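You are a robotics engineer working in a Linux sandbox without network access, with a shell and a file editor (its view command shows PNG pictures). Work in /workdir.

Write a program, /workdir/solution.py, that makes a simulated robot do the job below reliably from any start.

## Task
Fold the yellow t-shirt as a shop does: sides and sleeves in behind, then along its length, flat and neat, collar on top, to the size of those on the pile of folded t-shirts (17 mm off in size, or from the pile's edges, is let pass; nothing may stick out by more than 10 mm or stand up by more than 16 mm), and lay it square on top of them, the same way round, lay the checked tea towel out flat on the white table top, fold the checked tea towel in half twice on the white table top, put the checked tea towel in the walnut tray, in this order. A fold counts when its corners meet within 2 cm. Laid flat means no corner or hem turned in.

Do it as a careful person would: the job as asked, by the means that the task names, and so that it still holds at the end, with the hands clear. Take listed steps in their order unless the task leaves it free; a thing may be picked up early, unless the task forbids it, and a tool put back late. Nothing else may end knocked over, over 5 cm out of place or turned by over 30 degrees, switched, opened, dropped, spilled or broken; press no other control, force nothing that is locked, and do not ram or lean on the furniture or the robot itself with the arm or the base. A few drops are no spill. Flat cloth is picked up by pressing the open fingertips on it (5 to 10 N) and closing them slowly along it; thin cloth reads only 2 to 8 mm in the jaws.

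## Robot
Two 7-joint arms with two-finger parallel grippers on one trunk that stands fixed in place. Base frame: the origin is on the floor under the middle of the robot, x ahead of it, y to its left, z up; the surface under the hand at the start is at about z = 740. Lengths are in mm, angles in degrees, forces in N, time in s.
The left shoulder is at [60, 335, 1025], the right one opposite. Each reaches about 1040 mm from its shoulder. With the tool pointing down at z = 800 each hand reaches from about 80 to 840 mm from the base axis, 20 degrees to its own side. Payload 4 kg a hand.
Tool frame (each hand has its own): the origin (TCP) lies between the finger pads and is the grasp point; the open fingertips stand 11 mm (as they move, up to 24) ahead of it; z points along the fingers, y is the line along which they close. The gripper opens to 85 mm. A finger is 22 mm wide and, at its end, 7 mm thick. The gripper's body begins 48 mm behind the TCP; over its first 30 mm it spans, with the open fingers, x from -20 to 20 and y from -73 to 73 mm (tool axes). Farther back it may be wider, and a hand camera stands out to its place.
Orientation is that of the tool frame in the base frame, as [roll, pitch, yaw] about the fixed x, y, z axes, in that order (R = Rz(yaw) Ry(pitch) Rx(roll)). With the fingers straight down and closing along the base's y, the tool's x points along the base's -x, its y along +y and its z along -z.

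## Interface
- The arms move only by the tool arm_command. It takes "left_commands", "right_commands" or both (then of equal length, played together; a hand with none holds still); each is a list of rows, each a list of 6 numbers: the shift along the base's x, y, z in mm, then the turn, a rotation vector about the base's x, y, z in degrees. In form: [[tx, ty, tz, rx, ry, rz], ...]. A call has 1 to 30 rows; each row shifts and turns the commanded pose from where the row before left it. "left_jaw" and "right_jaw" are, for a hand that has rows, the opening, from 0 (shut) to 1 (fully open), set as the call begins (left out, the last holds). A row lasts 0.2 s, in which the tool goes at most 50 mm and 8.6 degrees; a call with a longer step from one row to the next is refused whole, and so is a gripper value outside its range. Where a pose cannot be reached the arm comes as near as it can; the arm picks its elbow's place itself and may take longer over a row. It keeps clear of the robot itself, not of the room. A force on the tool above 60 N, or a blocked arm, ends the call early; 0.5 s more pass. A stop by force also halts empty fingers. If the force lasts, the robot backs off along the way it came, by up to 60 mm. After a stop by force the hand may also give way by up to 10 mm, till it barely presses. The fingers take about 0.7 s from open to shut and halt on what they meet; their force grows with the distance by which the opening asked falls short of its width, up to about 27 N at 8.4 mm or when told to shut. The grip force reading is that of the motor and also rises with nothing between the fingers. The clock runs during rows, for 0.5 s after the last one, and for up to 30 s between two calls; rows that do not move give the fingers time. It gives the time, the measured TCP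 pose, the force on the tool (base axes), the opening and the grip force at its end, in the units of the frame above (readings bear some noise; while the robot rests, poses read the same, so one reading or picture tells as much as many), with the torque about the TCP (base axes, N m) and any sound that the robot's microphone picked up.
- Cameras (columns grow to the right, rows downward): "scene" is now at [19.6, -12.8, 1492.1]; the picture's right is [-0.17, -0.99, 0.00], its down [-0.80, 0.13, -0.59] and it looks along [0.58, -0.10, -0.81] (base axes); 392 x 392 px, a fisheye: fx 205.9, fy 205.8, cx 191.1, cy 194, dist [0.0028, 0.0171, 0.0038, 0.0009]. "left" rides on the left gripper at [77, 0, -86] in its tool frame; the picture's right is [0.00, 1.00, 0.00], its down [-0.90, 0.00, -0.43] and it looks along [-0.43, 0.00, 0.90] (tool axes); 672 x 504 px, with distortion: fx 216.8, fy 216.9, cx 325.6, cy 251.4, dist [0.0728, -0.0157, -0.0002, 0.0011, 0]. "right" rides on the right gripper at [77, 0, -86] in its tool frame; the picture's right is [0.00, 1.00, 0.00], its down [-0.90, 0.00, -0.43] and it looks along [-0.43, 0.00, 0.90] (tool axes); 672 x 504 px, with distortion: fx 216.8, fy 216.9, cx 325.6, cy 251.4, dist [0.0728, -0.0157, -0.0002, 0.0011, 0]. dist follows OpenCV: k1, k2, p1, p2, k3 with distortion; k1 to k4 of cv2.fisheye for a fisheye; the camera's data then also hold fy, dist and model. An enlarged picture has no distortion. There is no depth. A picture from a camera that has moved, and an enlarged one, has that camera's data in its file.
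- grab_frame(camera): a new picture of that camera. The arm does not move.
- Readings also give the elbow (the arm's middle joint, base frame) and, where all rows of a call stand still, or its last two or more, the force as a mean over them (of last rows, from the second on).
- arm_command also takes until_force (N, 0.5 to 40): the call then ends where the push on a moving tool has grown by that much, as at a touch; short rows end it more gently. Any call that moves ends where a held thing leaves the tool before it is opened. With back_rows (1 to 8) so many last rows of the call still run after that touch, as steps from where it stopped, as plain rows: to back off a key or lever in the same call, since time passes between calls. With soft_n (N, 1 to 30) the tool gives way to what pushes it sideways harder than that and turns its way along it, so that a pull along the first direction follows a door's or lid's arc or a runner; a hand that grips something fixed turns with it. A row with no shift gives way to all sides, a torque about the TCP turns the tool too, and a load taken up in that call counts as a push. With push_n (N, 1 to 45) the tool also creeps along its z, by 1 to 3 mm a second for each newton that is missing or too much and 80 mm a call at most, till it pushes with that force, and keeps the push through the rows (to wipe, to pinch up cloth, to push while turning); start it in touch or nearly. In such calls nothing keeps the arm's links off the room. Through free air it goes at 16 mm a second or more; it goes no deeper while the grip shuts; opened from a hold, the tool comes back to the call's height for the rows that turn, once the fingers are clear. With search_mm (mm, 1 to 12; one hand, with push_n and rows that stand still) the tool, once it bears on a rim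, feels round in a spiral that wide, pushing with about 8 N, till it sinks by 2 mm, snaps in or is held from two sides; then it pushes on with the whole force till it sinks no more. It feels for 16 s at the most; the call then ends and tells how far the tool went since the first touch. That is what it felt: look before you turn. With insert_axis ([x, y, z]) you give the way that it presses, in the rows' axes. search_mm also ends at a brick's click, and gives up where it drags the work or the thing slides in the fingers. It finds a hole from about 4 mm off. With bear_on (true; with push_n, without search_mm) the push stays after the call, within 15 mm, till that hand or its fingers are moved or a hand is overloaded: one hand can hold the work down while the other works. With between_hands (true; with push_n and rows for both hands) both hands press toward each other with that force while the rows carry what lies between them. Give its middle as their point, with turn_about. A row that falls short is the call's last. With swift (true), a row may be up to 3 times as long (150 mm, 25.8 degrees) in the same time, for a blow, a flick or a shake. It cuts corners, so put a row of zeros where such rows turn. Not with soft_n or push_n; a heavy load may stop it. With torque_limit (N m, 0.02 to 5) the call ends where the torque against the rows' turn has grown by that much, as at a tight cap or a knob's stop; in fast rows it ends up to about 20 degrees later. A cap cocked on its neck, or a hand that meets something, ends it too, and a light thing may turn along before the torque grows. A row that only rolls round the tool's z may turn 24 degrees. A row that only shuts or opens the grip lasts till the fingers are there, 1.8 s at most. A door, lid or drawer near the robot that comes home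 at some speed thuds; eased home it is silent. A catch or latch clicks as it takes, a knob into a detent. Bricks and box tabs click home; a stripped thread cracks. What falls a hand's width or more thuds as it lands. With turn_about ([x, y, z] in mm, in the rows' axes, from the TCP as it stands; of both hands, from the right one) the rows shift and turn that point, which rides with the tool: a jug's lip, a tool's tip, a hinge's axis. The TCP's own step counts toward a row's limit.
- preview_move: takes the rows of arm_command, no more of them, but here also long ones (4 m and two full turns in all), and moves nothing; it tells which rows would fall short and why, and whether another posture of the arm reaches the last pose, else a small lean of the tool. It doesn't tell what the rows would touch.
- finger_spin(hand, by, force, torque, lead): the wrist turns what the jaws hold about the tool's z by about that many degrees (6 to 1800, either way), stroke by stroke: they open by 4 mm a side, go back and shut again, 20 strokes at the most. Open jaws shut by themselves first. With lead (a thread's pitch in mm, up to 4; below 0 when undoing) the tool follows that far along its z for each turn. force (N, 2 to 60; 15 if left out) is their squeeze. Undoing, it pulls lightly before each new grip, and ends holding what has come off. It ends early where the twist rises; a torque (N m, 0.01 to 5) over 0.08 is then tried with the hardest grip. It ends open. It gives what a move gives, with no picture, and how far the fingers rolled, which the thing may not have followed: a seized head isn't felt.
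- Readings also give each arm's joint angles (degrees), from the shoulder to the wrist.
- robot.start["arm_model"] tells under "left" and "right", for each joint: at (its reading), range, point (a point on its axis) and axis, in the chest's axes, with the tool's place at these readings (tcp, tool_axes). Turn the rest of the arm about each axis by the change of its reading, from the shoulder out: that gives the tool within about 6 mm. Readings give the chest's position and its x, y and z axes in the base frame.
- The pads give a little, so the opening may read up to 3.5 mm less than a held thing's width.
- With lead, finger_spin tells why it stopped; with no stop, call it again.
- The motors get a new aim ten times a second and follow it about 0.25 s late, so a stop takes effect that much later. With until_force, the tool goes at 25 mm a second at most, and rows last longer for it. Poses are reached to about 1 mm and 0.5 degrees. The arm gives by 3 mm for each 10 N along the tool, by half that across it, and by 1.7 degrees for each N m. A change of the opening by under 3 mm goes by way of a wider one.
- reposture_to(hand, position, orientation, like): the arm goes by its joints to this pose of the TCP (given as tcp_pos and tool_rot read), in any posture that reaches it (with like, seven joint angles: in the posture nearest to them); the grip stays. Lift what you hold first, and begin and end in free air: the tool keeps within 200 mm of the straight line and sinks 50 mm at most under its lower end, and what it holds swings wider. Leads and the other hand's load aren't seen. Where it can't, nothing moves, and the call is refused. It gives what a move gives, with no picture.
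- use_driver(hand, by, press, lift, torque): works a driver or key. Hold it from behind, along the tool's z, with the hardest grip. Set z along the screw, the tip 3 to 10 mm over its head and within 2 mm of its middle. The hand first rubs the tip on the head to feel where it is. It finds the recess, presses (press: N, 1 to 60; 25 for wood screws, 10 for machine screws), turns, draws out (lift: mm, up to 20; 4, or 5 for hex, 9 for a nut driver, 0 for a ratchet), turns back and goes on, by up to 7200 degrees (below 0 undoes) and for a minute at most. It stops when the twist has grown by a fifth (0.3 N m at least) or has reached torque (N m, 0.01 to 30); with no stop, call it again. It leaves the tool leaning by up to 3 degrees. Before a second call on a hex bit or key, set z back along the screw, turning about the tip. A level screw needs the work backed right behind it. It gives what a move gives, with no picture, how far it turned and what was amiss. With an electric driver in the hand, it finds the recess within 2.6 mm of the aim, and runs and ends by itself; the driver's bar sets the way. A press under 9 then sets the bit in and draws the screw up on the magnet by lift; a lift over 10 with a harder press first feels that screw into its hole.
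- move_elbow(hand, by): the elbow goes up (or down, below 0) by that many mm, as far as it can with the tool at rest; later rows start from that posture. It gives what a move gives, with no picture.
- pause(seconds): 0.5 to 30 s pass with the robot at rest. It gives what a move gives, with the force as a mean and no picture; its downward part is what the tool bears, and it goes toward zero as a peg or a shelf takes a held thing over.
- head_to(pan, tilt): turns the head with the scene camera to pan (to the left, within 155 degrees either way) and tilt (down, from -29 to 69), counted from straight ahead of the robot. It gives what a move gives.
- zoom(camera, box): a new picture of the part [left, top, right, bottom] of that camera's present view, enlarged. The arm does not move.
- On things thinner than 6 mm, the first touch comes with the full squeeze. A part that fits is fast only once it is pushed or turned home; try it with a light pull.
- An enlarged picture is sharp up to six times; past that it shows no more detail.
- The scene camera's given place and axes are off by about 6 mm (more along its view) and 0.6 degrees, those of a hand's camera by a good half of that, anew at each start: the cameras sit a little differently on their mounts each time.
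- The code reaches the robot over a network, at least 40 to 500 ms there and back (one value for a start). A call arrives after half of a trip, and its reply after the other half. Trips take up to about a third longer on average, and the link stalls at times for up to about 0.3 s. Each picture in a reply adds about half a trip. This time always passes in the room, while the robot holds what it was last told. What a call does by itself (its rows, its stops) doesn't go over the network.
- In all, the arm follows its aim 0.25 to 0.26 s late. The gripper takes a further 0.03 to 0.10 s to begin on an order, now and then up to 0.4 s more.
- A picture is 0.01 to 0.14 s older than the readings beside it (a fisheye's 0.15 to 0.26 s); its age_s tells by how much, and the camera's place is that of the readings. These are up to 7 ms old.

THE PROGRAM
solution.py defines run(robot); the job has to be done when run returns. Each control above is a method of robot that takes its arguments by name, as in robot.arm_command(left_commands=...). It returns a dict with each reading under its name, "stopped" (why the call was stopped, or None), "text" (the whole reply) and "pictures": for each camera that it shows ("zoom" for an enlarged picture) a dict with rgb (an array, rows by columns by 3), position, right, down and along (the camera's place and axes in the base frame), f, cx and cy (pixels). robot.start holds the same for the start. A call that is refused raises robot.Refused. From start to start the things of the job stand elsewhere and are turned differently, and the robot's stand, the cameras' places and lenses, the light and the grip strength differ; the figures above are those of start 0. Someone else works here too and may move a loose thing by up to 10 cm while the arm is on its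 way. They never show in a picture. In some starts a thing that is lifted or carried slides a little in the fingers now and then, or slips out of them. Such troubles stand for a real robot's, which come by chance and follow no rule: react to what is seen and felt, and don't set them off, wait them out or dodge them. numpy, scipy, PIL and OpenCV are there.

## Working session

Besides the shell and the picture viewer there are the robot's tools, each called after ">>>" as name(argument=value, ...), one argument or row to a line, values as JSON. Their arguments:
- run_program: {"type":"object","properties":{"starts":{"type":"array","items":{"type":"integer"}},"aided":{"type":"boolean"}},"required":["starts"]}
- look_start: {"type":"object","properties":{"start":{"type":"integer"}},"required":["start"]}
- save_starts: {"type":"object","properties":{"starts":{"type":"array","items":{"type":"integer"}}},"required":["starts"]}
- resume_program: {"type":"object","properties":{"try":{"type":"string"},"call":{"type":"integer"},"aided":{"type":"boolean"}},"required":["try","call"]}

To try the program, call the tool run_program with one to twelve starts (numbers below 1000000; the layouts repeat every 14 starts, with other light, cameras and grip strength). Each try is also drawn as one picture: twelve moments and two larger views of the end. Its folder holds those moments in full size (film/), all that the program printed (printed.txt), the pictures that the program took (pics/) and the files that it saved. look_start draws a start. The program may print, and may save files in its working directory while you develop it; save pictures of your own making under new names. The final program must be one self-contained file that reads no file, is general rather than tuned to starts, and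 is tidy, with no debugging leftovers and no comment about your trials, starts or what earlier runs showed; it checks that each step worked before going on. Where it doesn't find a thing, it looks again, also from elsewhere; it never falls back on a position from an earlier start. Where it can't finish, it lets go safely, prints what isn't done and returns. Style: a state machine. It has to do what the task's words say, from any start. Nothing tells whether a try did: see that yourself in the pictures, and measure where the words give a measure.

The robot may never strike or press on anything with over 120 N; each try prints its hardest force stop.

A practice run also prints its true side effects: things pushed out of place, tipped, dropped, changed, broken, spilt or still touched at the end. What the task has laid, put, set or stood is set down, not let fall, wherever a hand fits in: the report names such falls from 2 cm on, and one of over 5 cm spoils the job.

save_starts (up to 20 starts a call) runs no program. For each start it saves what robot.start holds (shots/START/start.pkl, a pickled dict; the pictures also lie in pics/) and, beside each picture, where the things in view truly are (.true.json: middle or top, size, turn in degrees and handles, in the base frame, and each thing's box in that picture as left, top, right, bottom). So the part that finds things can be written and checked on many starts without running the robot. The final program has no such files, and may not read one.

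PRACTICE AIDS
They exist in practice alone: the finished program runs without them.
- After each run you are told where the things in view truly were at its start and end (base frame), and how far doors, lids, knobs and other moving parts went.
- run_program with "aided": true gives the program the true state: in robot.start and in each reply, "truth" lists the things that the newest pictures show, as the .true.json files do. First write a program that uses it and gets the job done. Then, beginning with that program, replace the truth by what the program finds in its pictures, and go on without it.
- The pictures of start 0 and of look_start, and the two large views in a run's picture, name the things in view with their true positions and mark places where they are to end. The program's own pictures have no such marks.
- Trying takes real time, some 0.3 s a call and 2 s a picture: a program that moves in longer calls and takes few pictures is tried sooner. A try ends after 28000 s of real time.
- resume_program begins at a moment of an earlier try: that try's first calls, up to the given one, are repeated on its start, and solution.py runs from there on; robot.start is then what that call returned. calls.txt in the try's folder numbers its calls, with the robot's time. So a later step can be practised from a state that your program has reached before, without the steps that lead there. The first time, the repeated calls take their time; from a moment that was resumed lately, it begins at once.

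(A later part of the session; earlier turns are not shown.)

```bash
cd /workdir; cat src/g_job.py
```

```text
# ---------------------------------------------------------------- the job

class Job:
    """The state machine. A state is a method that looks, acts and names the next state."""

    # state: (how often it may be entered, the state that follows a setback in it)
    STATES = {
        "survey": (3, "survey"),
        "park_tray": (6, "park_tray"),
        "spread_shirt": (30, "spread_shirt"),
        "shake_out_shirt": (6, "spread_shirt"),
        "fold_first_side": (8, "spread_shirt"),
        "fold_second_side": (8, "fold_second_side"),
        "fetch_pile": (12, "fetch_pile"),
        "fold_onto_pile": (6, "fetch_pile"),
        "check_shirt": (6, "check_shirt"),
        "return_pile": (16, "return_pile"),
        "spread_towel": (36, "spread_towel"),
        "halve_towel": (8, "spread_towel"),
        "quarter_towel": (8, "quarter_towel"),
        "fetch_tray": (14, "fetch_tray"),
        "load_tray": (6, "fetch_tray"),
        "check_towel": (6, "check_towel"),
        "unload_tray": (8, "unload_tray"),
        "return_tray": (8, "return_tray"),
    }
    STEPS = ("fold the t-shirt and lay it on the pile", "put the pile back in its place",
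             "lay the tea towel out flat", "fold the tea towel in half twice", "put the tea towel in the tray",
             "put the tray back in its place")
    STRIP_LENGTH, STRIP_WIDTHS, HEM_GAP = 446.0, np.array([172.0, 187.0]), 14.0
    COLLAR_HALF, TOW_HEIGHT, PILE_RELEASE, SHOULDER_RELEASE = 230.0, 140.0, 12.0, 4.0
    CORNER_DEPTH, CORNER_RELEASE, FOLD_OPENING, FOLD_TILT = 21.0, 24.0, 30.0, 28.0

    def __init__(self, robot):
        self.arms = Arms(robot)
        self.bench = Bench(self.arms)
        self.visits = Counter()
        self.done = dict.fromkeys(self.STEPS, False)
        self.pile_home = self.tray_home = self.dock = None
        self.shirt = self.shirt_frame = self.packet_offset = None
        self.towel = self.fold_edge = None
        self.last_held = np.empty((0, 2))
        self.best_area = self.idle_lifts = self.pushes = 0

    def run(self, state="survey"):
        while state != "finished":
            limit, after_setback = self.STATES[state]
            self.visits[state] += 1
            if self.visits[state] > limit:
                print(f"Giving up in {state}.")
                break
            try:
                state = getattr(self, state)()
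            except Setback as setback:
                print(f"{state}: {setback}")
                self.bench.set_down()
                state = after_setback
        left = [step for step, done in self.done.items() if not done]
        print("Not done: " + "; ".join(left) if left else "The job is done.")

    def mark(self, step, done=True):
        self.done[self.STEPS[step]] = done

    # -- making room

    def survey(self):
        bench = self.bench
        for hand in HANDS:
            self.arms.reset_posture(hand)
        bench.calibrate()
        view = bench.overview()
        self.tray_home = bench.see_tray(view)
        bench.pile_height = self.arms.feel_height(find_pile(view, bench.table, bench.pile_height).origin, 85) + 2
        self.arms.withdraw()
        self.pile_home = bench.see_pile(view)
        bench.choose_zone()
        self.dock = self.choose_dock()
        return "park_tray"

    def choose_dock(self):
        """Where the pile is to stand for both hands to reach it, with room for the shirt before its collar."""
        pile, table = self.bench.pile, self.bench.table
        near, left = table.origin + table.size / [-2, 2]
        ahead = pile.size[0] / 2 + self.HEM_GAP + self.STRIP_LENGTH
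        y = min(-110, left - 20 - ahead)
        way = y - pile.origin[1]
        leans = np.arange(-4.0, 13.0)
        arc = pile.origin[0] - way * np.tan(np.radians(wrap(pile.angle - 90) + leans) / 2)
        xs = arc + np.clip(near + 128 - arc, -way ** 2 / 2000, way ** 2 / 2000)
        best = np.argmin(abs(xs - ahead * np.sin(np.radians(leans)) - near - 130) + 3 * abs(leans))
        return Frame((xs[best], y), 90 + leans[best])

    def park_tray(self):
        """Slide the tray out of the room that the cloths and the pile need."""
        bench = self.bench
        tray = bench.see_tray()
        beside_dock = self.dock.moved(350, -90)
        areas = [bench.zone, Box(beside_dock.origin, beside_dock.angle, (480, 400))]
        areas += [Box(frame.origin, frame.angle, bench.pile.size + [90, 40])
                  for frame in steered(self.pile_home, self.dock, 4)]
        needed = np.vstack([resample(area.corners(-inset), 40) for area in areas
                            for inset in np.arange(0, area.size.min() / 2, 90)])
        if bench.tray_clearance(np.r_[tray.origin, tray.angle][None], needed)[0] > -12:
            return "spread_towel" if self.packet_offset else "spread_shirt"
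        places = bench.tray_places()
        places = places[bench.tray_room(places) > 10]
        cost = (norm(places - np.r_[tray.origin, tray.angle]) + 4 * np.maximum(0, 35 - bench.tray_room(places))
                + 25 * np.maximum(0, 5 - bench.tray_clearance(places, needed)))
        bench.slide_tray(places[np.argsort(cost)[:60:6]])
        return "park_tray"

    def clear_towel_away(self, far):
        """Slide the heaped towel beside the working strip, and with far into the table's far corner."""
        bench = self.bench
        if "towel" not in bench.cloth_borders:
            return False
        heap = bounding_box(bench.cloth_borders["towel"], 0)
        middle = heap.origin - [12, 0]
        edge = bench.table.corners(-15)[0] - heap.size / 2
        goal = np.minimum(bench.spot(570, 235 + heap.size[1] / 2), edge)
        goal = np.array([goal[0] if far else middle[0], max(goal[1], min(middle[1], edge[1]))])
        if norm(goal - middle) < (90 if far else 35):
            return False
        bench.shift_heap(middle, goal)
        bench.overview()
        return True

    # -- the shirt

    def see_shirt(self, floor=0.0, thickness=5.0):
        self.shirt = Shirt(*self.bench.look("shirt"), floor, thickness)
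        return self.shirt

    def spread_shirt(self):
        """Lift the shirt by its tips till the shoulders show, then by those, till it lies flat, face up."""
        bench = self.bench
        if self.visits["spread_shirt"] == 1:
            self.clear_towel_away(far=False)
        shirt = self.see_shirt()
        if shirt.area > 1.15e5 and shirt.print_shows:
            self.shirt_frame = whole = shirt.fit(*PATTERN)
            if shirt.match(whole, "chest") > 0.5 and shirt.match(whole, "hem", "waist") > 0.25 \
                    and shirt.match(whole, "shoulder", "collar") > 0.1:
                self.idle_lifts = 0
                return "fold_first_side"
        self.idle_lifts += 1
        if self.idle_lifts > 7 or bench.pile.beyond(shirt.centre) < 40:
            return "shake_out_shirt"
        top = shirt.fit("collar", "shoulder", "chest") if shirt.area > 6e4 else None
        if top and shirt.match(top, "collar") + shirt.match(top, "shoulder") > 1.0:
            outward = top.axes[0]
            grips = [(shirt.closest(top.world([396, 130 * sign])) - 16 * outward, top.angle) for sign in (1, -1)]
            with contextlib.suppress(OutOfReach):
                bench.lift_and_lay(grips, lambda span: 385, outward=outward, turn_over=not shirt.print_shows,
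                                   opening=34, release=self.SHOULDER_RELEASE)
                return "spread_shirt"
        self.lift_by_tips(Cloth(shirt.view, shirt.view.opened(shirt.mask, 9)))
        return "spread_shirt"

    def lift_by_tips(self, heap):
        """Lift a cloth by its near left and near right tips; draw them apart first if they lie to one side."""
        bench = self.bench
        grips = [heap.tip_grip(heap.extreme(ray(way)), 18) for way in (140, -112)]
        for hand, (point, _) in zip(HANDS, grips):
            if SIDE[hand] * bench.zone.local(point)[1] < 20:
                return bench.draw(point, bench.spot(350, 100 * SIDE[hand]))
        try:
            bench.lift_and_lay(grips, lambda span: 390, opening=44, near=85)
        except OutOfReach:
            bench.draw(grips[1][0], bench.spot(300, -170))

    def shake_out_shirt(self):
        """Hang the shirt from one end, so that all its folds fall open."""
        bench = self.bench
        on_pile = bench.pile.beyond(self.see_shirt().centre) < 0
        shirt = self.see_shirt(bench.pile_height) if on_pile else self.shirt
        way = bench.pile.axes[0] if on_pile or not self.shirt_frame else self.shirt_frame.axes[0]
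        grip = shirt.tip_grip(shirt.extreme(way), 20)
        self.idle_lifts, self.packet_offset = 0, None
        bench.trail_out(grip, 460, bench.pile_height * (bench.pile.beyond(grip[0]) < 25))
        return "spread_shirt"

    def side_crease(self, frame, asides):
        """The two points, at hem and shoulder, by which a side is folded under."""
        return np.array([frame.world([self.shirt.crossing(frame, asides[0])[0] + 17, asides[0]]),
                         frame.world([self.shirt.crossing(frame, asides[1])[1] - 19, asides[1]])])

    def fold_first_side(self):
        """Hang the shirt from one side's crease and lay it down in line with the pile's dock."""
        frame = self.shirt_frame
        neck = self.shirt.refine(frame, np.vstack([pattern_edge("collar"), pattern_edge("shoulder")])).world([410, 0])
        frame = Frame(frame.origin, heading(neck - frame.origin))
        if self.clear_towel_away(far=True):
            self.clear_towel_away(far=True)
        points = self.side_crease(frame, self.STRIP_WIDTHS / 2 + 3)
        self.shirt_frame = self.dock.moved(self.bench.pile.size[0] / 2 + self.HEM_GAP + 5)
        crease, span = between(points, frame.angle + 90)
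        goal, _ = between(self.shirt_frame.world(frame.local(points)), self.shirt_frame.angle + 90)
        self.bench.fold_under(crease, span, goal.moved(-12), 310, stretch=4)
        return "fold_second_side"

    def fold_second_side(self):
        """Lift the other crease till side and sleeve hang, and lay it down again with them behind."""
        shirt, frame = self.see_shirt(), self.shirt_frame
        edge, stray = shirt.side(frame, 1)
        size = bounding_box(shirt.border, frame.angle).size
        self.note("first side", np.polyval(edge, [15, 400]), stray, size, shirt.area)
        self.pushes = 0
        if size[1] < self.STRIP_WIDTHS[1] + 25:
            return "fetch_pile"
        if self.fault(not shirt.print_shows or stray > 14 or abs(size[0] - self.STRIP_LENGTH) > 35
                      or abs(np.polyval(edge, [15, 400]) - self.STRIP_WIDTHS / 2).max() > 25, "first side fold"):
            return "shake_out_shirt"
        points = self.side_crease(frame, np.polyval(edge, [15, 400]) - self.STRIP_WIDTHS - 3)
        crease, span = between(points, frame.angle - 90)
        lift = [(crease, along, height, 0) for along, height in ((0, 2), (-60, 110), (-165, 172), (-150, 135))]
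        self.bench.carry(lift + laying(crease.moved(-12), 7, 28), span, stretch=4)
        return "fetch_pile"

    def fetch_pile(self):
        """Check the strip that the shirt now is, and push the pile up to its hem."""
        bench = self.bench
        shirt = self.see_shirt(thickness=10)
        strip = shirt.folded_box(self.shirt_frame)
        (left, left_stray), (right, right_stray) = (shirt.side(strip, sign) for sign in (1, -1))
        widths = np.polyval(left - right, [-200, 180])
        self.note("strip", strip.origin, strip.angle, strip.size, widths, left_stray, right_stray)
        if self.fault(not shirt.print_shows or abs(strip.size[0] - self.STRIP_LENGTH) > 30
                      or max(left_stray, right_stray) > 14 or abs(widths - self.STRIP_WIDTHS).max() > 24, "strip"):
            return "return_pile"
        self.shirt_frame = strip
        pile = bench.see_pile()
        goal = strip.moved(-strip.size[0] / 2 - self.HEM_GAP - pile.size[0] / 2)
        if pile.local(goal.origin)[0] > 25:
            bench.push_pile(goal)
            pile = bench.see_pile()
        self.note("pile", goal.local(pile.origin), pile.angle - goal.angle)
        return "fetch_pile" if pile.local(goal.origin)[0] > 40 else "fold_onto_pile"

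    def fold_onto_pile(self):
        """Tow the strip by its middle, low over its own hem half, which rolls under, and onto the pile."""
        strip, pile, floor = self.shirt_frame, self.bench.pile, self.bench.pile_height
        crease = strip.moved(strip.size[0] / 2 - self.COLLAR_HALF, turn=180)
        sides = self.shirt.crossing(crease.moved(0, turn=90), 0)
        crease = crease.moved(0, np.mean(sides))
        goal = pile.moved(15 - pile.size[0] / 2, turn=180)
        high = self.TOW_HEIGHT
        tow = [(crease.toward(goal, part), 0, height, 0) for part, height in
               ((0, 2), (0.06, 0.65 * high), (0.22, high), (0.5, high + 10), (0.66, floor + 20 + 0.55 * high))]
        self.bench.carry(tow + laying(goal, floor + self.PILE_RELEASE, 20), np.ptp(sides) - 42, opening=44, settle=4)
        return "check_shirt"

    def check_shirt(self):
        """Measure the folded shirt against the pile under it."""
        pile = self.bench.pile
        shirt = self.see_shirt(self.bench.pile_height, 16)
        box = shirt.folded_box(pile)
        local = pile.local(shirt.border)
        half = pile.size / 2 + 3
        (left, left_stray), (right, right_stray) = (shirt.side(pile, sign) for sign in (1, -1))
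        ends = np.array([local[:, 0].max(), -local[:, 0].min()]) - half[0]
        sides = np.array([np.polyval(left, [-90, 80]), -np.polyval(right, [-90, 80])]) - half[1]
        off = max(abs(ends).max(), abs(sides).max(), abs(ends.sum()), abs(sides.sum(axis=0)).max())
        self.note("packet", ends, sides, left_stray, right_stray)
        self.mark(0, not self.fault(not shirt.print_shows or off > 17 or max(left_stray, right_stray) > 10, "packet"))
        self.packet_offset = (*box.local(pile.origin), pile.angle - box.angle)
        self.pushes = 0
        return "return_pile"

    def return_pile(self):
        bench = self.bench
        if self.packet_offset:
            under = self.see_shirt(bench.pile_height, 16).folded_box(bench.pile).moved(*self.packet_offset)
            bench.pile = Box(under.origin, under.angle, bench.pile.size)
        else:
            bench.see_pile()
        miss = bench.pile.local(self.pile_home.origin)
        self.note("pile from home", miss, bench.pile.angle - self.pile_home.angle)
        if abs(miss[0]) > 15 and self.pushes < 3:
            self.pushes += 1
            bench.push_pile(self.pile_home)
            bench.pile = self.pile_home
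            return "return_pile"
        self.mark(1, norm(miss) < 40)
        self.idle_lifts = 0
        return "spread_towel" if self.done[self.STEPS[0]] else "shake_out_shirt"

    # -- the towel

    def see_towel(self, thickness=2.0):
        self.towel = Towel(*self.bench.look("towel"), self.bench.table, thickness)
        return self.towel

    def lies_flat(self, towel):
        if towel.area < 0.955 * TOWEL_SIZE.prod():
            return False
        self.note("flat?", 100 * towel.area / TOWEL_SIZE.prod(), towel.side_lengths(), towel.corner_losses())
        return (TOWEL_SIZE - towel.side_lengths()).max() < 20 and towel.corner_losses().max() < 9

    def spread_towel(self):
        """Lift the towel by a hem if one shows, else by two tips, else by one, till it lies flat."""
        towel = self.see_towel()
        self.mark(2, self.lies_flat(towel))
        if self.done[self.STEPS[2]]:
            self.best_area = 0
            return "halve_towel"
        nearly = towel.area > 0.88 * TOWEL_SIZE.prod()
        self.idle_lifts = 0 if nearly or towel.area > 1.05 * self.best_area else self.idle_lifts + 1
        self.best_area = max(self.best_area, towel.area)
        for ends, is_hem in self.towel_lifts(towel) if self.idle_lifts < 3 else ():
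            with contextlib.suppress(OutOfReach):
                self.note("lift", is_hem, ends)
                self.last_held = self.bench.lift_and_lay(
                    self.towel_grips(towel, ends, is_hem), lambda span: np.interp(span, [270, 370, 470], [435, 310, 270]),
                    outward=np.mean(ends, axis=0) - towel.centre, opening=38, near=90, release=self.CORNER_RELEASE,
                    slack=16 if is_hem else 50)
                return "spread_towel"
        tip = max(towel.tips(), default=0,
                  key=lambda i: towel.corner_likeness(i) + norm(towel.border[i] - towel.centre) / 300
                  - max(0, towel.border[i][0] - 780) / 150)
        self.note("trail", towel.border[tip])
        self.last_held, self.best_area, self.idle_lifts = np.empty((0, 2)), 0, 0
        self.bench.trail_out(towel.tip_grip(towel.border[tip], 20), 470)
        return "spread_towel"

    def towel_grips(self, towel, ends, is_hem):
        return [towel.tip_grip(end, self.CORNER_DEPTH) for end in ends]

    def towel_lifts(self, towel):
        """(two points, whether they end a hem) to lift the towel by, most promising first."""
        def just_held(ends):
            return all((norm(self.last_held - end) < 60).any() for end in ends)

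        hems = [(ends, True) for score, *ends in towel.hems() if score > 0.45 and not just_held(ends)]
        corner = {tip: towel.corner_likeness(tip) for tip in towel.tips()}
        pairs = [(norm(towel.border[i] - towel.border[j]), corner[i] + corner[j], towel.border[[i, j]])
                 for i, j in itertools.combinations(corner, 2)]
        pairs = [(apart + 150 * corners, ends) for apart, corners, ends in pairs if apart > 150 and not just_held(ends)]
        pairs = [(ends, False) for score, ends in sorted(pairs, key=lambda pair: -pair[0]) if score > 330]
        return hems[:3] + pairs[:2]

    def towel_fold(self, points, goal, hang):
        """Fold the towel under along the line through two points of its outline."""
        crease, span = between(points, goal.angle)
        self.bench.fold_under(crease, span - 32, goal, hang, release=6, tilt=self.FOLD_TILT, opening=self.FOLD_OPENING, stretch=2)
        self.fold_edge = goal

    def halve_towel(self):
        corners = self.towel.corners
        points = np.array([corners[:2].mean(axis=0), corners[2:].mean(axis=0)])
        middle = self.bench.spot(215)
        middle[1] = min(middle[1], 120)
        half = TOWEL_SIZE[0] / 2
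        self.towel_fold(points, Frame(middle, -90 if middle[1] > 25 else 90).moved(half / 2 - 10), half)
        return "quarter_towel"

    def is_folded(self, towel, size):
        """Whether the layers lie on each other: a corner that missed would make the outline larger."""
        excess = bounding_box(towel.border, towel.box.angle).size - size
        self.note("folded?", towel.box.size - size, excess, towel.side_lengths() - size, towel.corner_losses())
        return not self.fault(excess.max() > 16 or (towel.side_lengths() - size).min() < -22, "towel fold")

    def quarter_towel(self):
        towel = self.see_towel(5)
        if not self.is_folded(towel, TOWEL_SIZE[::-1] / [1, 2]):
            return "spread_towel"
        box = towel.box
        across = Frame(box.origin, box.angle + 90)
        middles = [np.mean(towel.crossing(box, aside)) for aside in (-70, 70)]
        ends = towel.crossing(across, 0)
        points = box.world(np.c_[np.polyval(np.polyfit([-70, 70], middles, 1), ends), ends])
        half = TOWEL_SIZE[1] / 2
        self.towel_fold(points, Frame(self.bench.spot(45 + half), 0), half)
        return "fetch_tray"

    def fetch_tray(self):
        """Check the twice folded towel, and slide the tray up behind it."""
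        bench = self.bench
        towel = self.see_towel(9)
        self.mark(3, self.is_folded(towel, TOWEL_SIZE / 2))
        if not self.done[self.STEPS[3]]:
            return "unload_tray"
        tray = bench.see_tray()
        goal = np.array([towel.border[:, 0].max() + 30 + tray.size[1] / 2, towel.centre[1], 90])
        if norm(tray.origin - goal[:2]) > 60 or abs(wrap(tray.angle - 90, 180)) > 15:
            bench.slide_tray([goal])
            tray = bench.see_tray()
        return "load_tray" if norm(tray.origin - goal[:2]) <= 60 and abs(wrap(tray.angle - 90, 180)) <= 15 else "fetch_tray"

    def load_tray(self):
        """Tow the towel by its last fold over the rim and lay it on the tray's floor."""
        towel, tray = self.towel, self.bench.tray
        start = Frame(towel.box.origin, wrap(towel.box.angle + 90, 180))
        reach = np.mean([towel.crossing(start, aside)[1] for aside in (-75, 75)]) - 15
        goal = Frame(tray.origin, wrap(tray.angle + 90, 180)).moved(reach)
        start = start.moved(reach)
        tow = [(start.toward(goal, part), 0, height, 0) for part, height in ((0, 2), (0.03, 65), (0.3, 95))]
        self.bench.carry(tow + laying(goal, TRAY_FLOOR + 16, 0)[:-1] + [(goal, 4, TRAY_FLOOR + 36, 0)],
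                         towel.box.size[0] - 56, twist=0, opening=34)
        return "check_towel"

    def towel_in_tray(self):
        tray = self.bench.see_tray()
        view = self.bench.close_view(tray.corners(), 40)
        mask = towel_mask(view, self.bench.table)
        if view.area(mask) < 4e3:
            return False
        border = Cloth(view, mask, TRAY_FLOOR + 3, TRAY_FLOOR + 9).border
        size = bounding_box(border, fit_box(border).angle).size
        self.note("in tray?", tray.beyond(border).max(), size - TOWEL_SIZE / 2)
        return not self.fault(tray.beyond(border).max() > 0 or (size - TOWEL_SIZE / 2).max() > 18
                              or (size - TOWEL_SIZE / 2).min() < -30, "towel in the tray")

    def check_towel(self):
        self.mark(4, self.towel_in_tray())
        return "return_tray" if self.done[self.STEPS[4]] else "unload_tray"

    def unload_tray(self):
        """Get a towel that is to be folded anew clear of the tray."""
        bench = self.bench
        tray, towel = bench.see_tray(), self.see_towel()
        if tray.beyond(towel.border).min() > 0:
            return "park_tray"
        bench.draw(towel.centre, bench.spot(150, 300), lift=160)
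        return "unload_tray"

    def return_tray(self):
        bench, home = self.bench, self.tray_home
        tray = bench.see_tray()
        self.note("tray from home", tray.origin - home.origin, wrap(tray.angle - home.angle, 180))
        if norm(tray.origin - home.origin) > 20 or abs(wrap(tray.angle - home.angle, 180)) > 10:
            bench.slide_tray([np.r_[home.origin, home.angle]])
            return "return_tray"
        self.mark(5)
        return "finished"

    def note(self, *values):
        pass

    def fault(self, found, what):
        if found:
            print(f"The {what} is not neat; doing it again.")
        return found


def run(robot):
    Job(robot).run()
```

```bash
cd /workdir; cat src/f_handling.py
```

```text
# ---------------------------------------------------------------- handling cloth, tray and pile

class Bench:
    """The table, what stands on it, and the handling that shirt and towel share."""

    ZONE_HALF_WIDTH = 255.0

    def __init__(self, arms):
        self.arms = arms
        self.eye = Eye(arms)
        self.table = self.tray = self.pile = self.zone = None
        self.pile_height = 40.0
        self.cloth_borders = {}

    # -- looking

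    def calibrate(self):
        sightings = []
        for x in (430, 650, 540):
            spots = {hand: np.array([x, 190 * SIDE[hand]]) for hand in HANDS}
            self.arms.move({hand: pose(spot, 120, heading(spot - self.eye.camera()[:2]))
                            for hand, spot in spots.items()}, jaws=dict.fromkeys(HANDS, 0), rest=3)
            sightings += filter(None, map(self.eye.fingertip, HANDS))
            if len(sightings) >= 4:
                return self.eye.calibrate(sightings)
        raise Setback("the head camera does not make out the fingertips")

    def close_view(self, border, margin=45.0, tile=330.0):
        return self.eye.top_view(border.min(axis=0) - margin, border.max(axis=0) + margin, tile=tile)

    def overview(self):
        """A top view of the whole table; notes where the cloths lie."""
        self.arms.withdraw()
        if self.table is None:
            view = self.eye.top_view((290, -900), (1100, 900), mm=2, tile=650)
            self.table = find_table(view)
        else:
            view = self.eye.top_view(*self.table.corners(70)[[2, 0]], mm=2, tile=700)
        masks = {"shirt": shirt_mask(view, self.table), "towel": towel_mask(view, self.table)}
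        self.cloth_borders = {name: view.outline(mask, 12) for name, mask in masks.items()
                              if view.area(mask) > 4e3}
        return view

    def see_tray(self, overview=None):
        rough = find_tray(overview or self.overview(), self.table)
        self.tray = find_tray(self.close_view(rough.corners(), 60, 480), self.table)
        return self.tray

    def see_pile(self, overview=None):
        rough = find_pile(overview or self.overview(), self.table, self.pile_height)
        self.pile = find_pile(self.close_view(rough.corners(), 60, 420), self.table, self.pile_height)
        return self.pile

    def look(self, name):
        """(top view, mask) of the shirt or the towel, close up."""
        self.arms.withdraw()
        mask_of = shirt_mask if name == "shirt" else towel_mask
        view = self.eye.top_view(*self.zone.corners(70)[[2, 0]] + [[0, -60], [0, 220]], mm=2, tile=1000)
        mask = mask_of(view, self.table)
        if view.area(mask) < 4e3 or mask[:, :8].any() or mask[:, -8:].any():
            view = self.overview()
            mask = mask_of(view, self.table)
        if view.area(mask) >= 4e3:
            view = self.close_view(view.outline(mask), 40)
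            mask = mask_of(view, self.table)
        if view.area(mask) < 4e3:
            raise Setback(f"the {name} is not in view")
        self.cloth_borders[name] = view.outline(mask, 12)
        return view, mask

    def choose_zone(self):
        """The strip of table to work on: before the robot, clear of the pile, with room beside it."""
        pile, table = self.pile.corners(12)[:, 1], self.table
        ys = np.arange(-300.0, 301.0, 5.0)
        on_pile = np.minimum(ys - pile.min(), pile.max() - ys) + self.ZONE_HALF_WIDTH
        cramped = abs(ys - table.origin[1]) + 425 - table.size[1] / 2
        y = ys[np.argmin(abs(ys - 30) + 20 * np.maximum(0, on_pile) + 3 * np.maximum(0, cramped))]
        self.zone = Box((table.origin[0], y), 0, (table.size[0], 2 * self.ZONE_HALF_WIDTH))

    def spot(self, depth, aside=0.0):
        """A point of the working strip, counted from the middle of its near edge."""
        return self.zone.world([depth - self.zone.size[0] / 2, aside])

    # -- the tray

    def tray_clearance(self, places, points):
        """Distance from the nearest of the points to the tray at each of these [x, y, heading]."""
        half = self.tray.size / 2 + 4
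        along = ray(places[:, 2])[:, None]
        offsets = points - places[:, None, :2]
        return np.maximum(abs((offsets * along).sum(axis=-1)) - half[0],
                          abs((offsets * left_of(along)).sum(axis=-1)) - half[1]).min(axis=1)

    def tray_room(self, places):
        """Free room round the tray at each of these places."""
        cloths = [border for border in self.cloth_borders.values()
                  if min(thing.beyond(border.mean(axis=0)) for thing in (self.tray, self.pile)) > 0]
        obstacles = np.vstack([resample(self.pile.corners(12), 20), *cloths])
        along = abs(ray(places[:, 2]))
        extent = along * (self.tray.size[0] / 2 + 4) + along[:, ::-1] * (self.tray.size[1] / 2 + 4)
        to_edges = self.table.size / 2 - abs(places[:, :2] - self.table.origin) - extent
        return np.minimum(self.tray_clearance(places, obstacles), to_edges.min(axis=1))

    def tray_places(self, step=20):
        """Places on the table for the tray, as [x, y, heading]."""
        low, high = self.table.corners(-110)[[2, 0]]
        axes = (np.arange(low[0], high[0], step), np.arange(low[1], high[1], step),
                self.tray.angle + np.arange(-90, 91, 15))
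        return np.stack(np.meshgrid(*axes), axis=-1).reshape(-1, 3)

    def tray_route(self, goal):
        """The shortest free way to slide the tray to a place, straight or with one bend."""
        start = np.r_[self.tray.origin, self.tray.angle]
        goal = np.r_[goal[:2], start[2] + wrap(goal[2] - start[2], 180)]
        needed = min(12, *(self.tray_room(np.array([start, goal])) - 3))
        bends = self.tray_places(50)
        bends = np.vstack([(start + goal) / 2, bends[self.tray_room(bends) > needed]])
        lengths = norm(bends - start) + norm(bends - goal)
        for bend in bends[np.argsort(lengths)[:400]]:
            route = np.vstack([np.linspace(start, bend, 13), np.linspace(bend, goal, 13)[1:]])
            if self.tray_room(route).min() > needed:
                return route[::4]
        return None

    def tray_grips(self, route):
        """(cost, plan) for each way that one hand can hold a rim all along the route."""
        found = []
        for hand, rim, flip, tilt in itertools.product(HANDS, range(4), (90, -90), (0, 15, 30, 42)):
            spots = route[:, :2] + (self.tray.size[rim % 2] / 2) * ray(route[:, 2] + 90 * rim)
            yaws = route[:, 2] + 90 * rim + flip
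            rolls = yaws - heading(spots - SHOULDER[hand][:2])
            unwind = wrap(rolls.mean()) - rolls.mean()
            track = np.array([pose(spot, TRAY_HEIGHT - 13 - tilt / 10, yaw + unwind, tilt * ray(yaw))
                              for spot, yaw in zip(spots, yaws)])
            roll = abs(rolls + unwind).max()
            if roll < 150 and all(self.arms.posture(hand, p, p[4:])[2] for p in track):
                found.append((tilt + 0.1 * roll + 8 * (rim % 2 == 0), {hand: track}))
        return sorted(found, key=lambda grip: grip[0])

    def slide_tray(self, goals):
        """Take the tray by its rim and slide it toward the first of the goals that one grip can serve."""
        arms = self.arms
        routes = [route for route in map(self.tray_route, goals) if route is not None]
        for stops, route in itertools.product((7, 5, 3), routes):
            for _, plan in self.tray_grips(route[:stops])[:3]:
                (hand, track), = plan.items()
                if not arms.can_follow([{hand: raised(track[0], 110)}] + as_path(plan)):
                    continue
                arms.move({hand: raised(track[0], 110)}, {hand: raised(track[0], 26)}, jaws={hand: 26})
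                if arms.move({hand: track[0], "step": 5}, until_force=5)["stopped"]:
                    raise Setback("the fingers do not fit over the tray's rim")
                arms.move(jaws={hand: 0}, rest=1)
                arms.check_hold([hand])
                arms.move(*as_path({hand: raised(track, 2)}, step=35), {hand: track[-1]})
                arms.move(jaws={hand: 20}, rest=1)
                arms.move({hand: raised(track[-1], 90)})
                return
        raise Setback("no way to move the tray")

    # -- the pile

    def push_pile(self, goal):
        """Slide the pile lengthwise with the edges of two upright fingers, steering it as far as it lets."""
        arms, pile = self.arms, self.pile
        along, aside = pile.local(goal.origin)
        turn = np.clip(wrap(goal.angle - pile.angle), -abs(along) / 5, abs(along) / 5)
        arc = along * np.tan(np.radians(turn / 2))
        frames = steered(pile, pile.moved(along, arc + np.clip(aside - arc, -along ** 2 / 1300, along ** 2 / 1300), turn))

        def at(frame, gap):
            behind = frame.world([-np.sign(along) * (pile.size[0] / 2 + 12 + gap), 0])
            return pose(behind, 5 - finger_retreat(FULL_OPENING), frame.angle)

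        plan = arms.choose([[at(pile, 25)] + [at(frame, 0) for frame in frames] + [at(frames[-1], 25)]], 0)
        (hand, track), = plan.items()
        arms.hover({hand: track[0]}, FULL_OPENING, 130)
        arms.move({hand: raised(track[0], 60)})
        if arms.move({hand: track[0], "step": 5}, until_force=6)["stopped"] and arms.at[hand][2] > track[0][2] + 12:
            raise Setback("the fingers do not get down behind the pile")
        arms.move(*as_path(plan, 1, 2, step=12), *as_path(plan, 2, -1, step=20))
        arms.move({hand: track[-1]})

    # -- cloth

    def take(self, plan, opening):
        """Pinch the cloth at the first poses of a plan."""
        poses = as_path(plan)[0]
        self.arms.hover(poses, opening, 130)
        self.arms.pinch(poses, opening)

    def shift_heap(self, start, goal):
        """Take a heap of cloth by its middle and slide it aside."""
        arms = self.arms
        plan = arms.choose([[pose(start, 6, 0), pose(start, 20, 0), pose(goal, 20, 0), pose(goal, 12, 0)]], 90)
        (hand, track), = plan.items()
        arms.move({hand: raised(track[0], 140)}, {hand: raised(track[0], 30)}, {hand: track[0], "step": 15},
                  jaws={hand: 75})
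        arms.move(jaws={hand: 0}, rest=1)
        if not arms.holds(hand):
            self.take({hand: raised(track, -4)}, 50)
        arms.move(*as_path(plan, 1))
        arms.let_go([hand], 70)

    def draw(self, start, goal, lift=25.0):
        """Pinch a point of a cloth and draw it along the table."""
        yaw = heading(goal - start)
        track = [pose(start, 2, yaw), pose(start + 0.25 * (goal - start), lift, yaw),
                 pose(start + 0.8 * (goal - start), lift, yaw), pose(goal, 5, yaw)]
        plan = self.arms.choose([track], 90)
        self.take(plan, 40)
        self.arms.move(*as_path(plan, 1))
        self.arms.let_go(plan, away=dict.fromkeys(plan, 15 * unit(goal - start)))

    def trail_out(self, grip, length, floor=0.0):
        """Hang a cloth from one (point, yaw) grip and lay it out long across the working strip."""
        arms = self.arms
        plan = arms.choose([[pose(grip[0], floor + 2, grip[1])]], 60)
        (hand, track), = plan.items()
        self.take(plan, 42)
        yaw = np.clip(track[0][3], -60, 60)

        def at(aside, height, **extra):
            return {hand: pose(self.spot(230, 25 + SIDE[hand] * aside), height, yaw), **extra}

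        arms.move({hand: raised(track[0], 200)}, at(0, length + 70), at(-240, length + 40), rest=4)
        arms.move(at(-160, length - 50, step=35), at(190, 65), at(260, 20, step=30))
        arms.let_go([hand], 45, {hand: np.array([0, 20 * SIDE[hand]])})

    def lift_and_lay(self, grips, hang, *, outward=None, turn_over=False, opening=40.0, near=80.0, release=4.0,
                     slack=40.0):
        """Hang a cloth from two (point, yaw) grips, stretch it and lay it down trailing.

        hang(span) is how far it hangs. It is laid the way that outward, from the cloth to the held edge,
        then points, which keeps its top side up; with turn_over the other way; else away from the robot.
        Returns where the hands let go.
        """
        arms = self.arms
        plan = self.choose_lift(grips, slack)
        self.take(plan, opening)
        yaws = {hand: plan[hand][1][3] for hand in HANDS}
        turn = yaws["left"] - plan["left"][0][3]
        away = outward is None or (ray(heading(outward) + turn)[0] > 0) != turn_over
        span = norm(plan["left"][1][:2] - plan["right"][1][:2])

        def pair(depth, height, width, **extra):
            return {**{hand: pose(self.spot(depth, SIDE[hand] * width / 2), height, yaws[hand],
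                                  (0, -SIDE[hand] * lean_apart(width))) for hand in HANDS}, **extra}

        depth, high = (200 if away else 400), hang(span) + 50
        arms.move({hand: raised(arms.at[hand], 150) for hand in HANDS}, pair(depth, high, span))
        arms.check_hold(HANDS)
        arms.move(pair(depth, high, min(540, span + 300), step=6), until_force=2.8)
        span = norm(arms.at["left"][:2] - arms.at["right"][:2]) - 6
        self.hung(span)
        length = hang(span)
        sense = 1 if away else -1
        end = near + length if away else near
        arms.move(pair(end - sense * (length + 90), length + 30, span), rest=3)
        arms.move(pair(end - sense * (length - 20), length - 45, span, step=36),
                  pair(end - sense * 70, release + 40, span), pair(end, release, span, step=25))
        arms.check_hold(HANDS)
        ends = np.array([arms.at[hand][:2] for hand in HANDS])
        arms.let_go(HANDS, 28 + 0.7 * release, {hand: np.array([10 * sense, 8 * SIDE[hand]]) for hand in HANDS})
        return ends

    def hung(self, span):
        pass

    def choose_lift(self, grips, slack):
        """Plan from the two pinches to where the hands hold the cloth side by side."""
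        span = max(140, norm(grips[0][0] - grips[1][0]) - 15)
        found = []
        for ordered in (grips, grips[::-1]):
            turn = wrap(90 - heading(ordered[0][0] - ordered[1][0]))
            tracks = [[pose(point, 2, yaw), pose(self.spot(300, SIDE[hand] * span / 2), 200, yaw + turn,
                                                 (0, -SIDE[hand] * lean_apart(span)))]
                      for hand, (point, yaw) in zip(HANDS, ordered)]
            if abs(turn) < 125:
                found += [(cost + 0.4 * abs(turn), plan) for cost, plan in self.arms.plans(tracks, slack, [HANDS])]
        return self.arms.first_workable(found)

    def carry(self, ways, span, *, twist=90.0, opening=36.0, stretch=0.0, settle=3):
        """Pinch the cloth at two points and lead both hands, side by side, through the ways.

        A way is (frame, along, height, lean): the hands' middle lies that far along the frame's heading.
        They rest after the first few ways, let go at the last but one and leave by the last.
        """
        arms = self.arms
        yaws = np.unwrap([frame.angle for frame, *_ in ways], period=360) + twist
        tracks = [[pose(frame.world([along, sign * (span + stretch * (i > 0)) / 2]), height, yaws[i],
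                        [lean, -sign * lean_apart(span)] @ frame.axes)
                   for i, (frame, along, height, lean) in enumerate(ways)] for sign in (1, -1)]
        plan = arms.choose(tracks, 10)
        self.take(plan, opening)
        arms.move(*as_path(plan, 1, settle, step=40), rest=2)
        arms.check_hold(HANDS)
        self.held()
        arms.move(*as_path(plan, settle, -1, step=30))
        arms.check_hold(HANDS)
        out = {hand: track[-1] - track[-2] for hand, track in plan.items()}
        arms.let_go(HANDS, away={hand: out[hand][:2] for hand in HANDS}, rise=out["left"][2])

    def held(self):
        pass

    def fold_under(self, crease, span, goal, hang, *, release=7.0, tilt=28.0, **options):
        """Lift a cloth by a crease till it hangs, and lay it down with the crease leading.

        What lay ahead of the crease, a frame, ends underneath; the crease ends at the goal.
        """
        top, start = hang + 25, goal.moved(-hang - 30)
        aloft = crease.moved(-0.3 * hang)
        swing = [(aloft.toward(start, part), 0, top, 0) for part in (0, 1 / 3, 2 / 3, 1)]
        self.carry([(crease, 0, 2, 0), *swing, (goal, 25 - hang, hang - 35, 0), *laying(goal, release, tilt)],
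                   span, settle=5, **options)

    def set_down(self):
        """Lower what the hands hold onto the table, let go and clear them."""
        arms = self.arms
        arms.sync()
        shut = [hand for hand in HANDS if arms.jaws[hand] == 0]
        high = [hand for hand in shut if arms.holds(hand) and arms.at[hand][2] > 30]
        if high and self.zone:
            with contextlib.suppress(Setback):
                arms.withdraw([hand for hand in HANDS if not arms.holds(hand)])
                middle = np.mean([arms.at[hand][:2] for hand in high], axis=0)
                over = {hand: arms.at[hand] + pose(self.spot(300, 60) - middle, 0, 0) for hand in high}
                low = {hand: np.r_[p[0] - min(p[2], 130), p[1], 65, p[3:]] for hand, p in over.items()}
                arms.move(over, low)
                arms.move({hand: raised(p, -55) for hand, p in low.items()}, until_force=4)
        with contextlib.suppress(Setback):
            if shut:
                arms.move(jaws=dict.fromkeys(shut, 28), rest=2)
            arms.move({hand: raised(arms.at[hand], 100) for hand in HANDS})
        for hand in sorted(HANDS, key=lambda hand: -SIDE[hand] * arms.at[hand][1]):
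            with contextlib.suppress(Setback):
                arms.withdraw([hand])
                continue
            with contextlib.suppress(Setback):
                arms.reset_posture(hand)


def lean_apart(span):
    """How far two hands lean apart to have room side by side."""
    return np.interp(span, [140, 260], [15, 0])


def laying(goal, release, tilt):
    """The last ways of a carry: tow the held edge to the goal, fingers trailing, and leave ahead."""
    return [(goal, -90, release + 43, -tilt / 2), (goal, -33, release + 20, -tilt), (goal, 0, release, -tilt),
            (goal, 8 + 0.4 * tilt, release + 22, -tilt)]


def between(points, heading_near):
    """(frame, span) of a line through two points, headed square to it and nearest to the given way."""
    across = heading(points[1] - points[0]) + 90
    return Frame(np.mean(points, axis=0), heading_near + wrap(across - heading_near, 180)), norm(points[1] - points[0])
```

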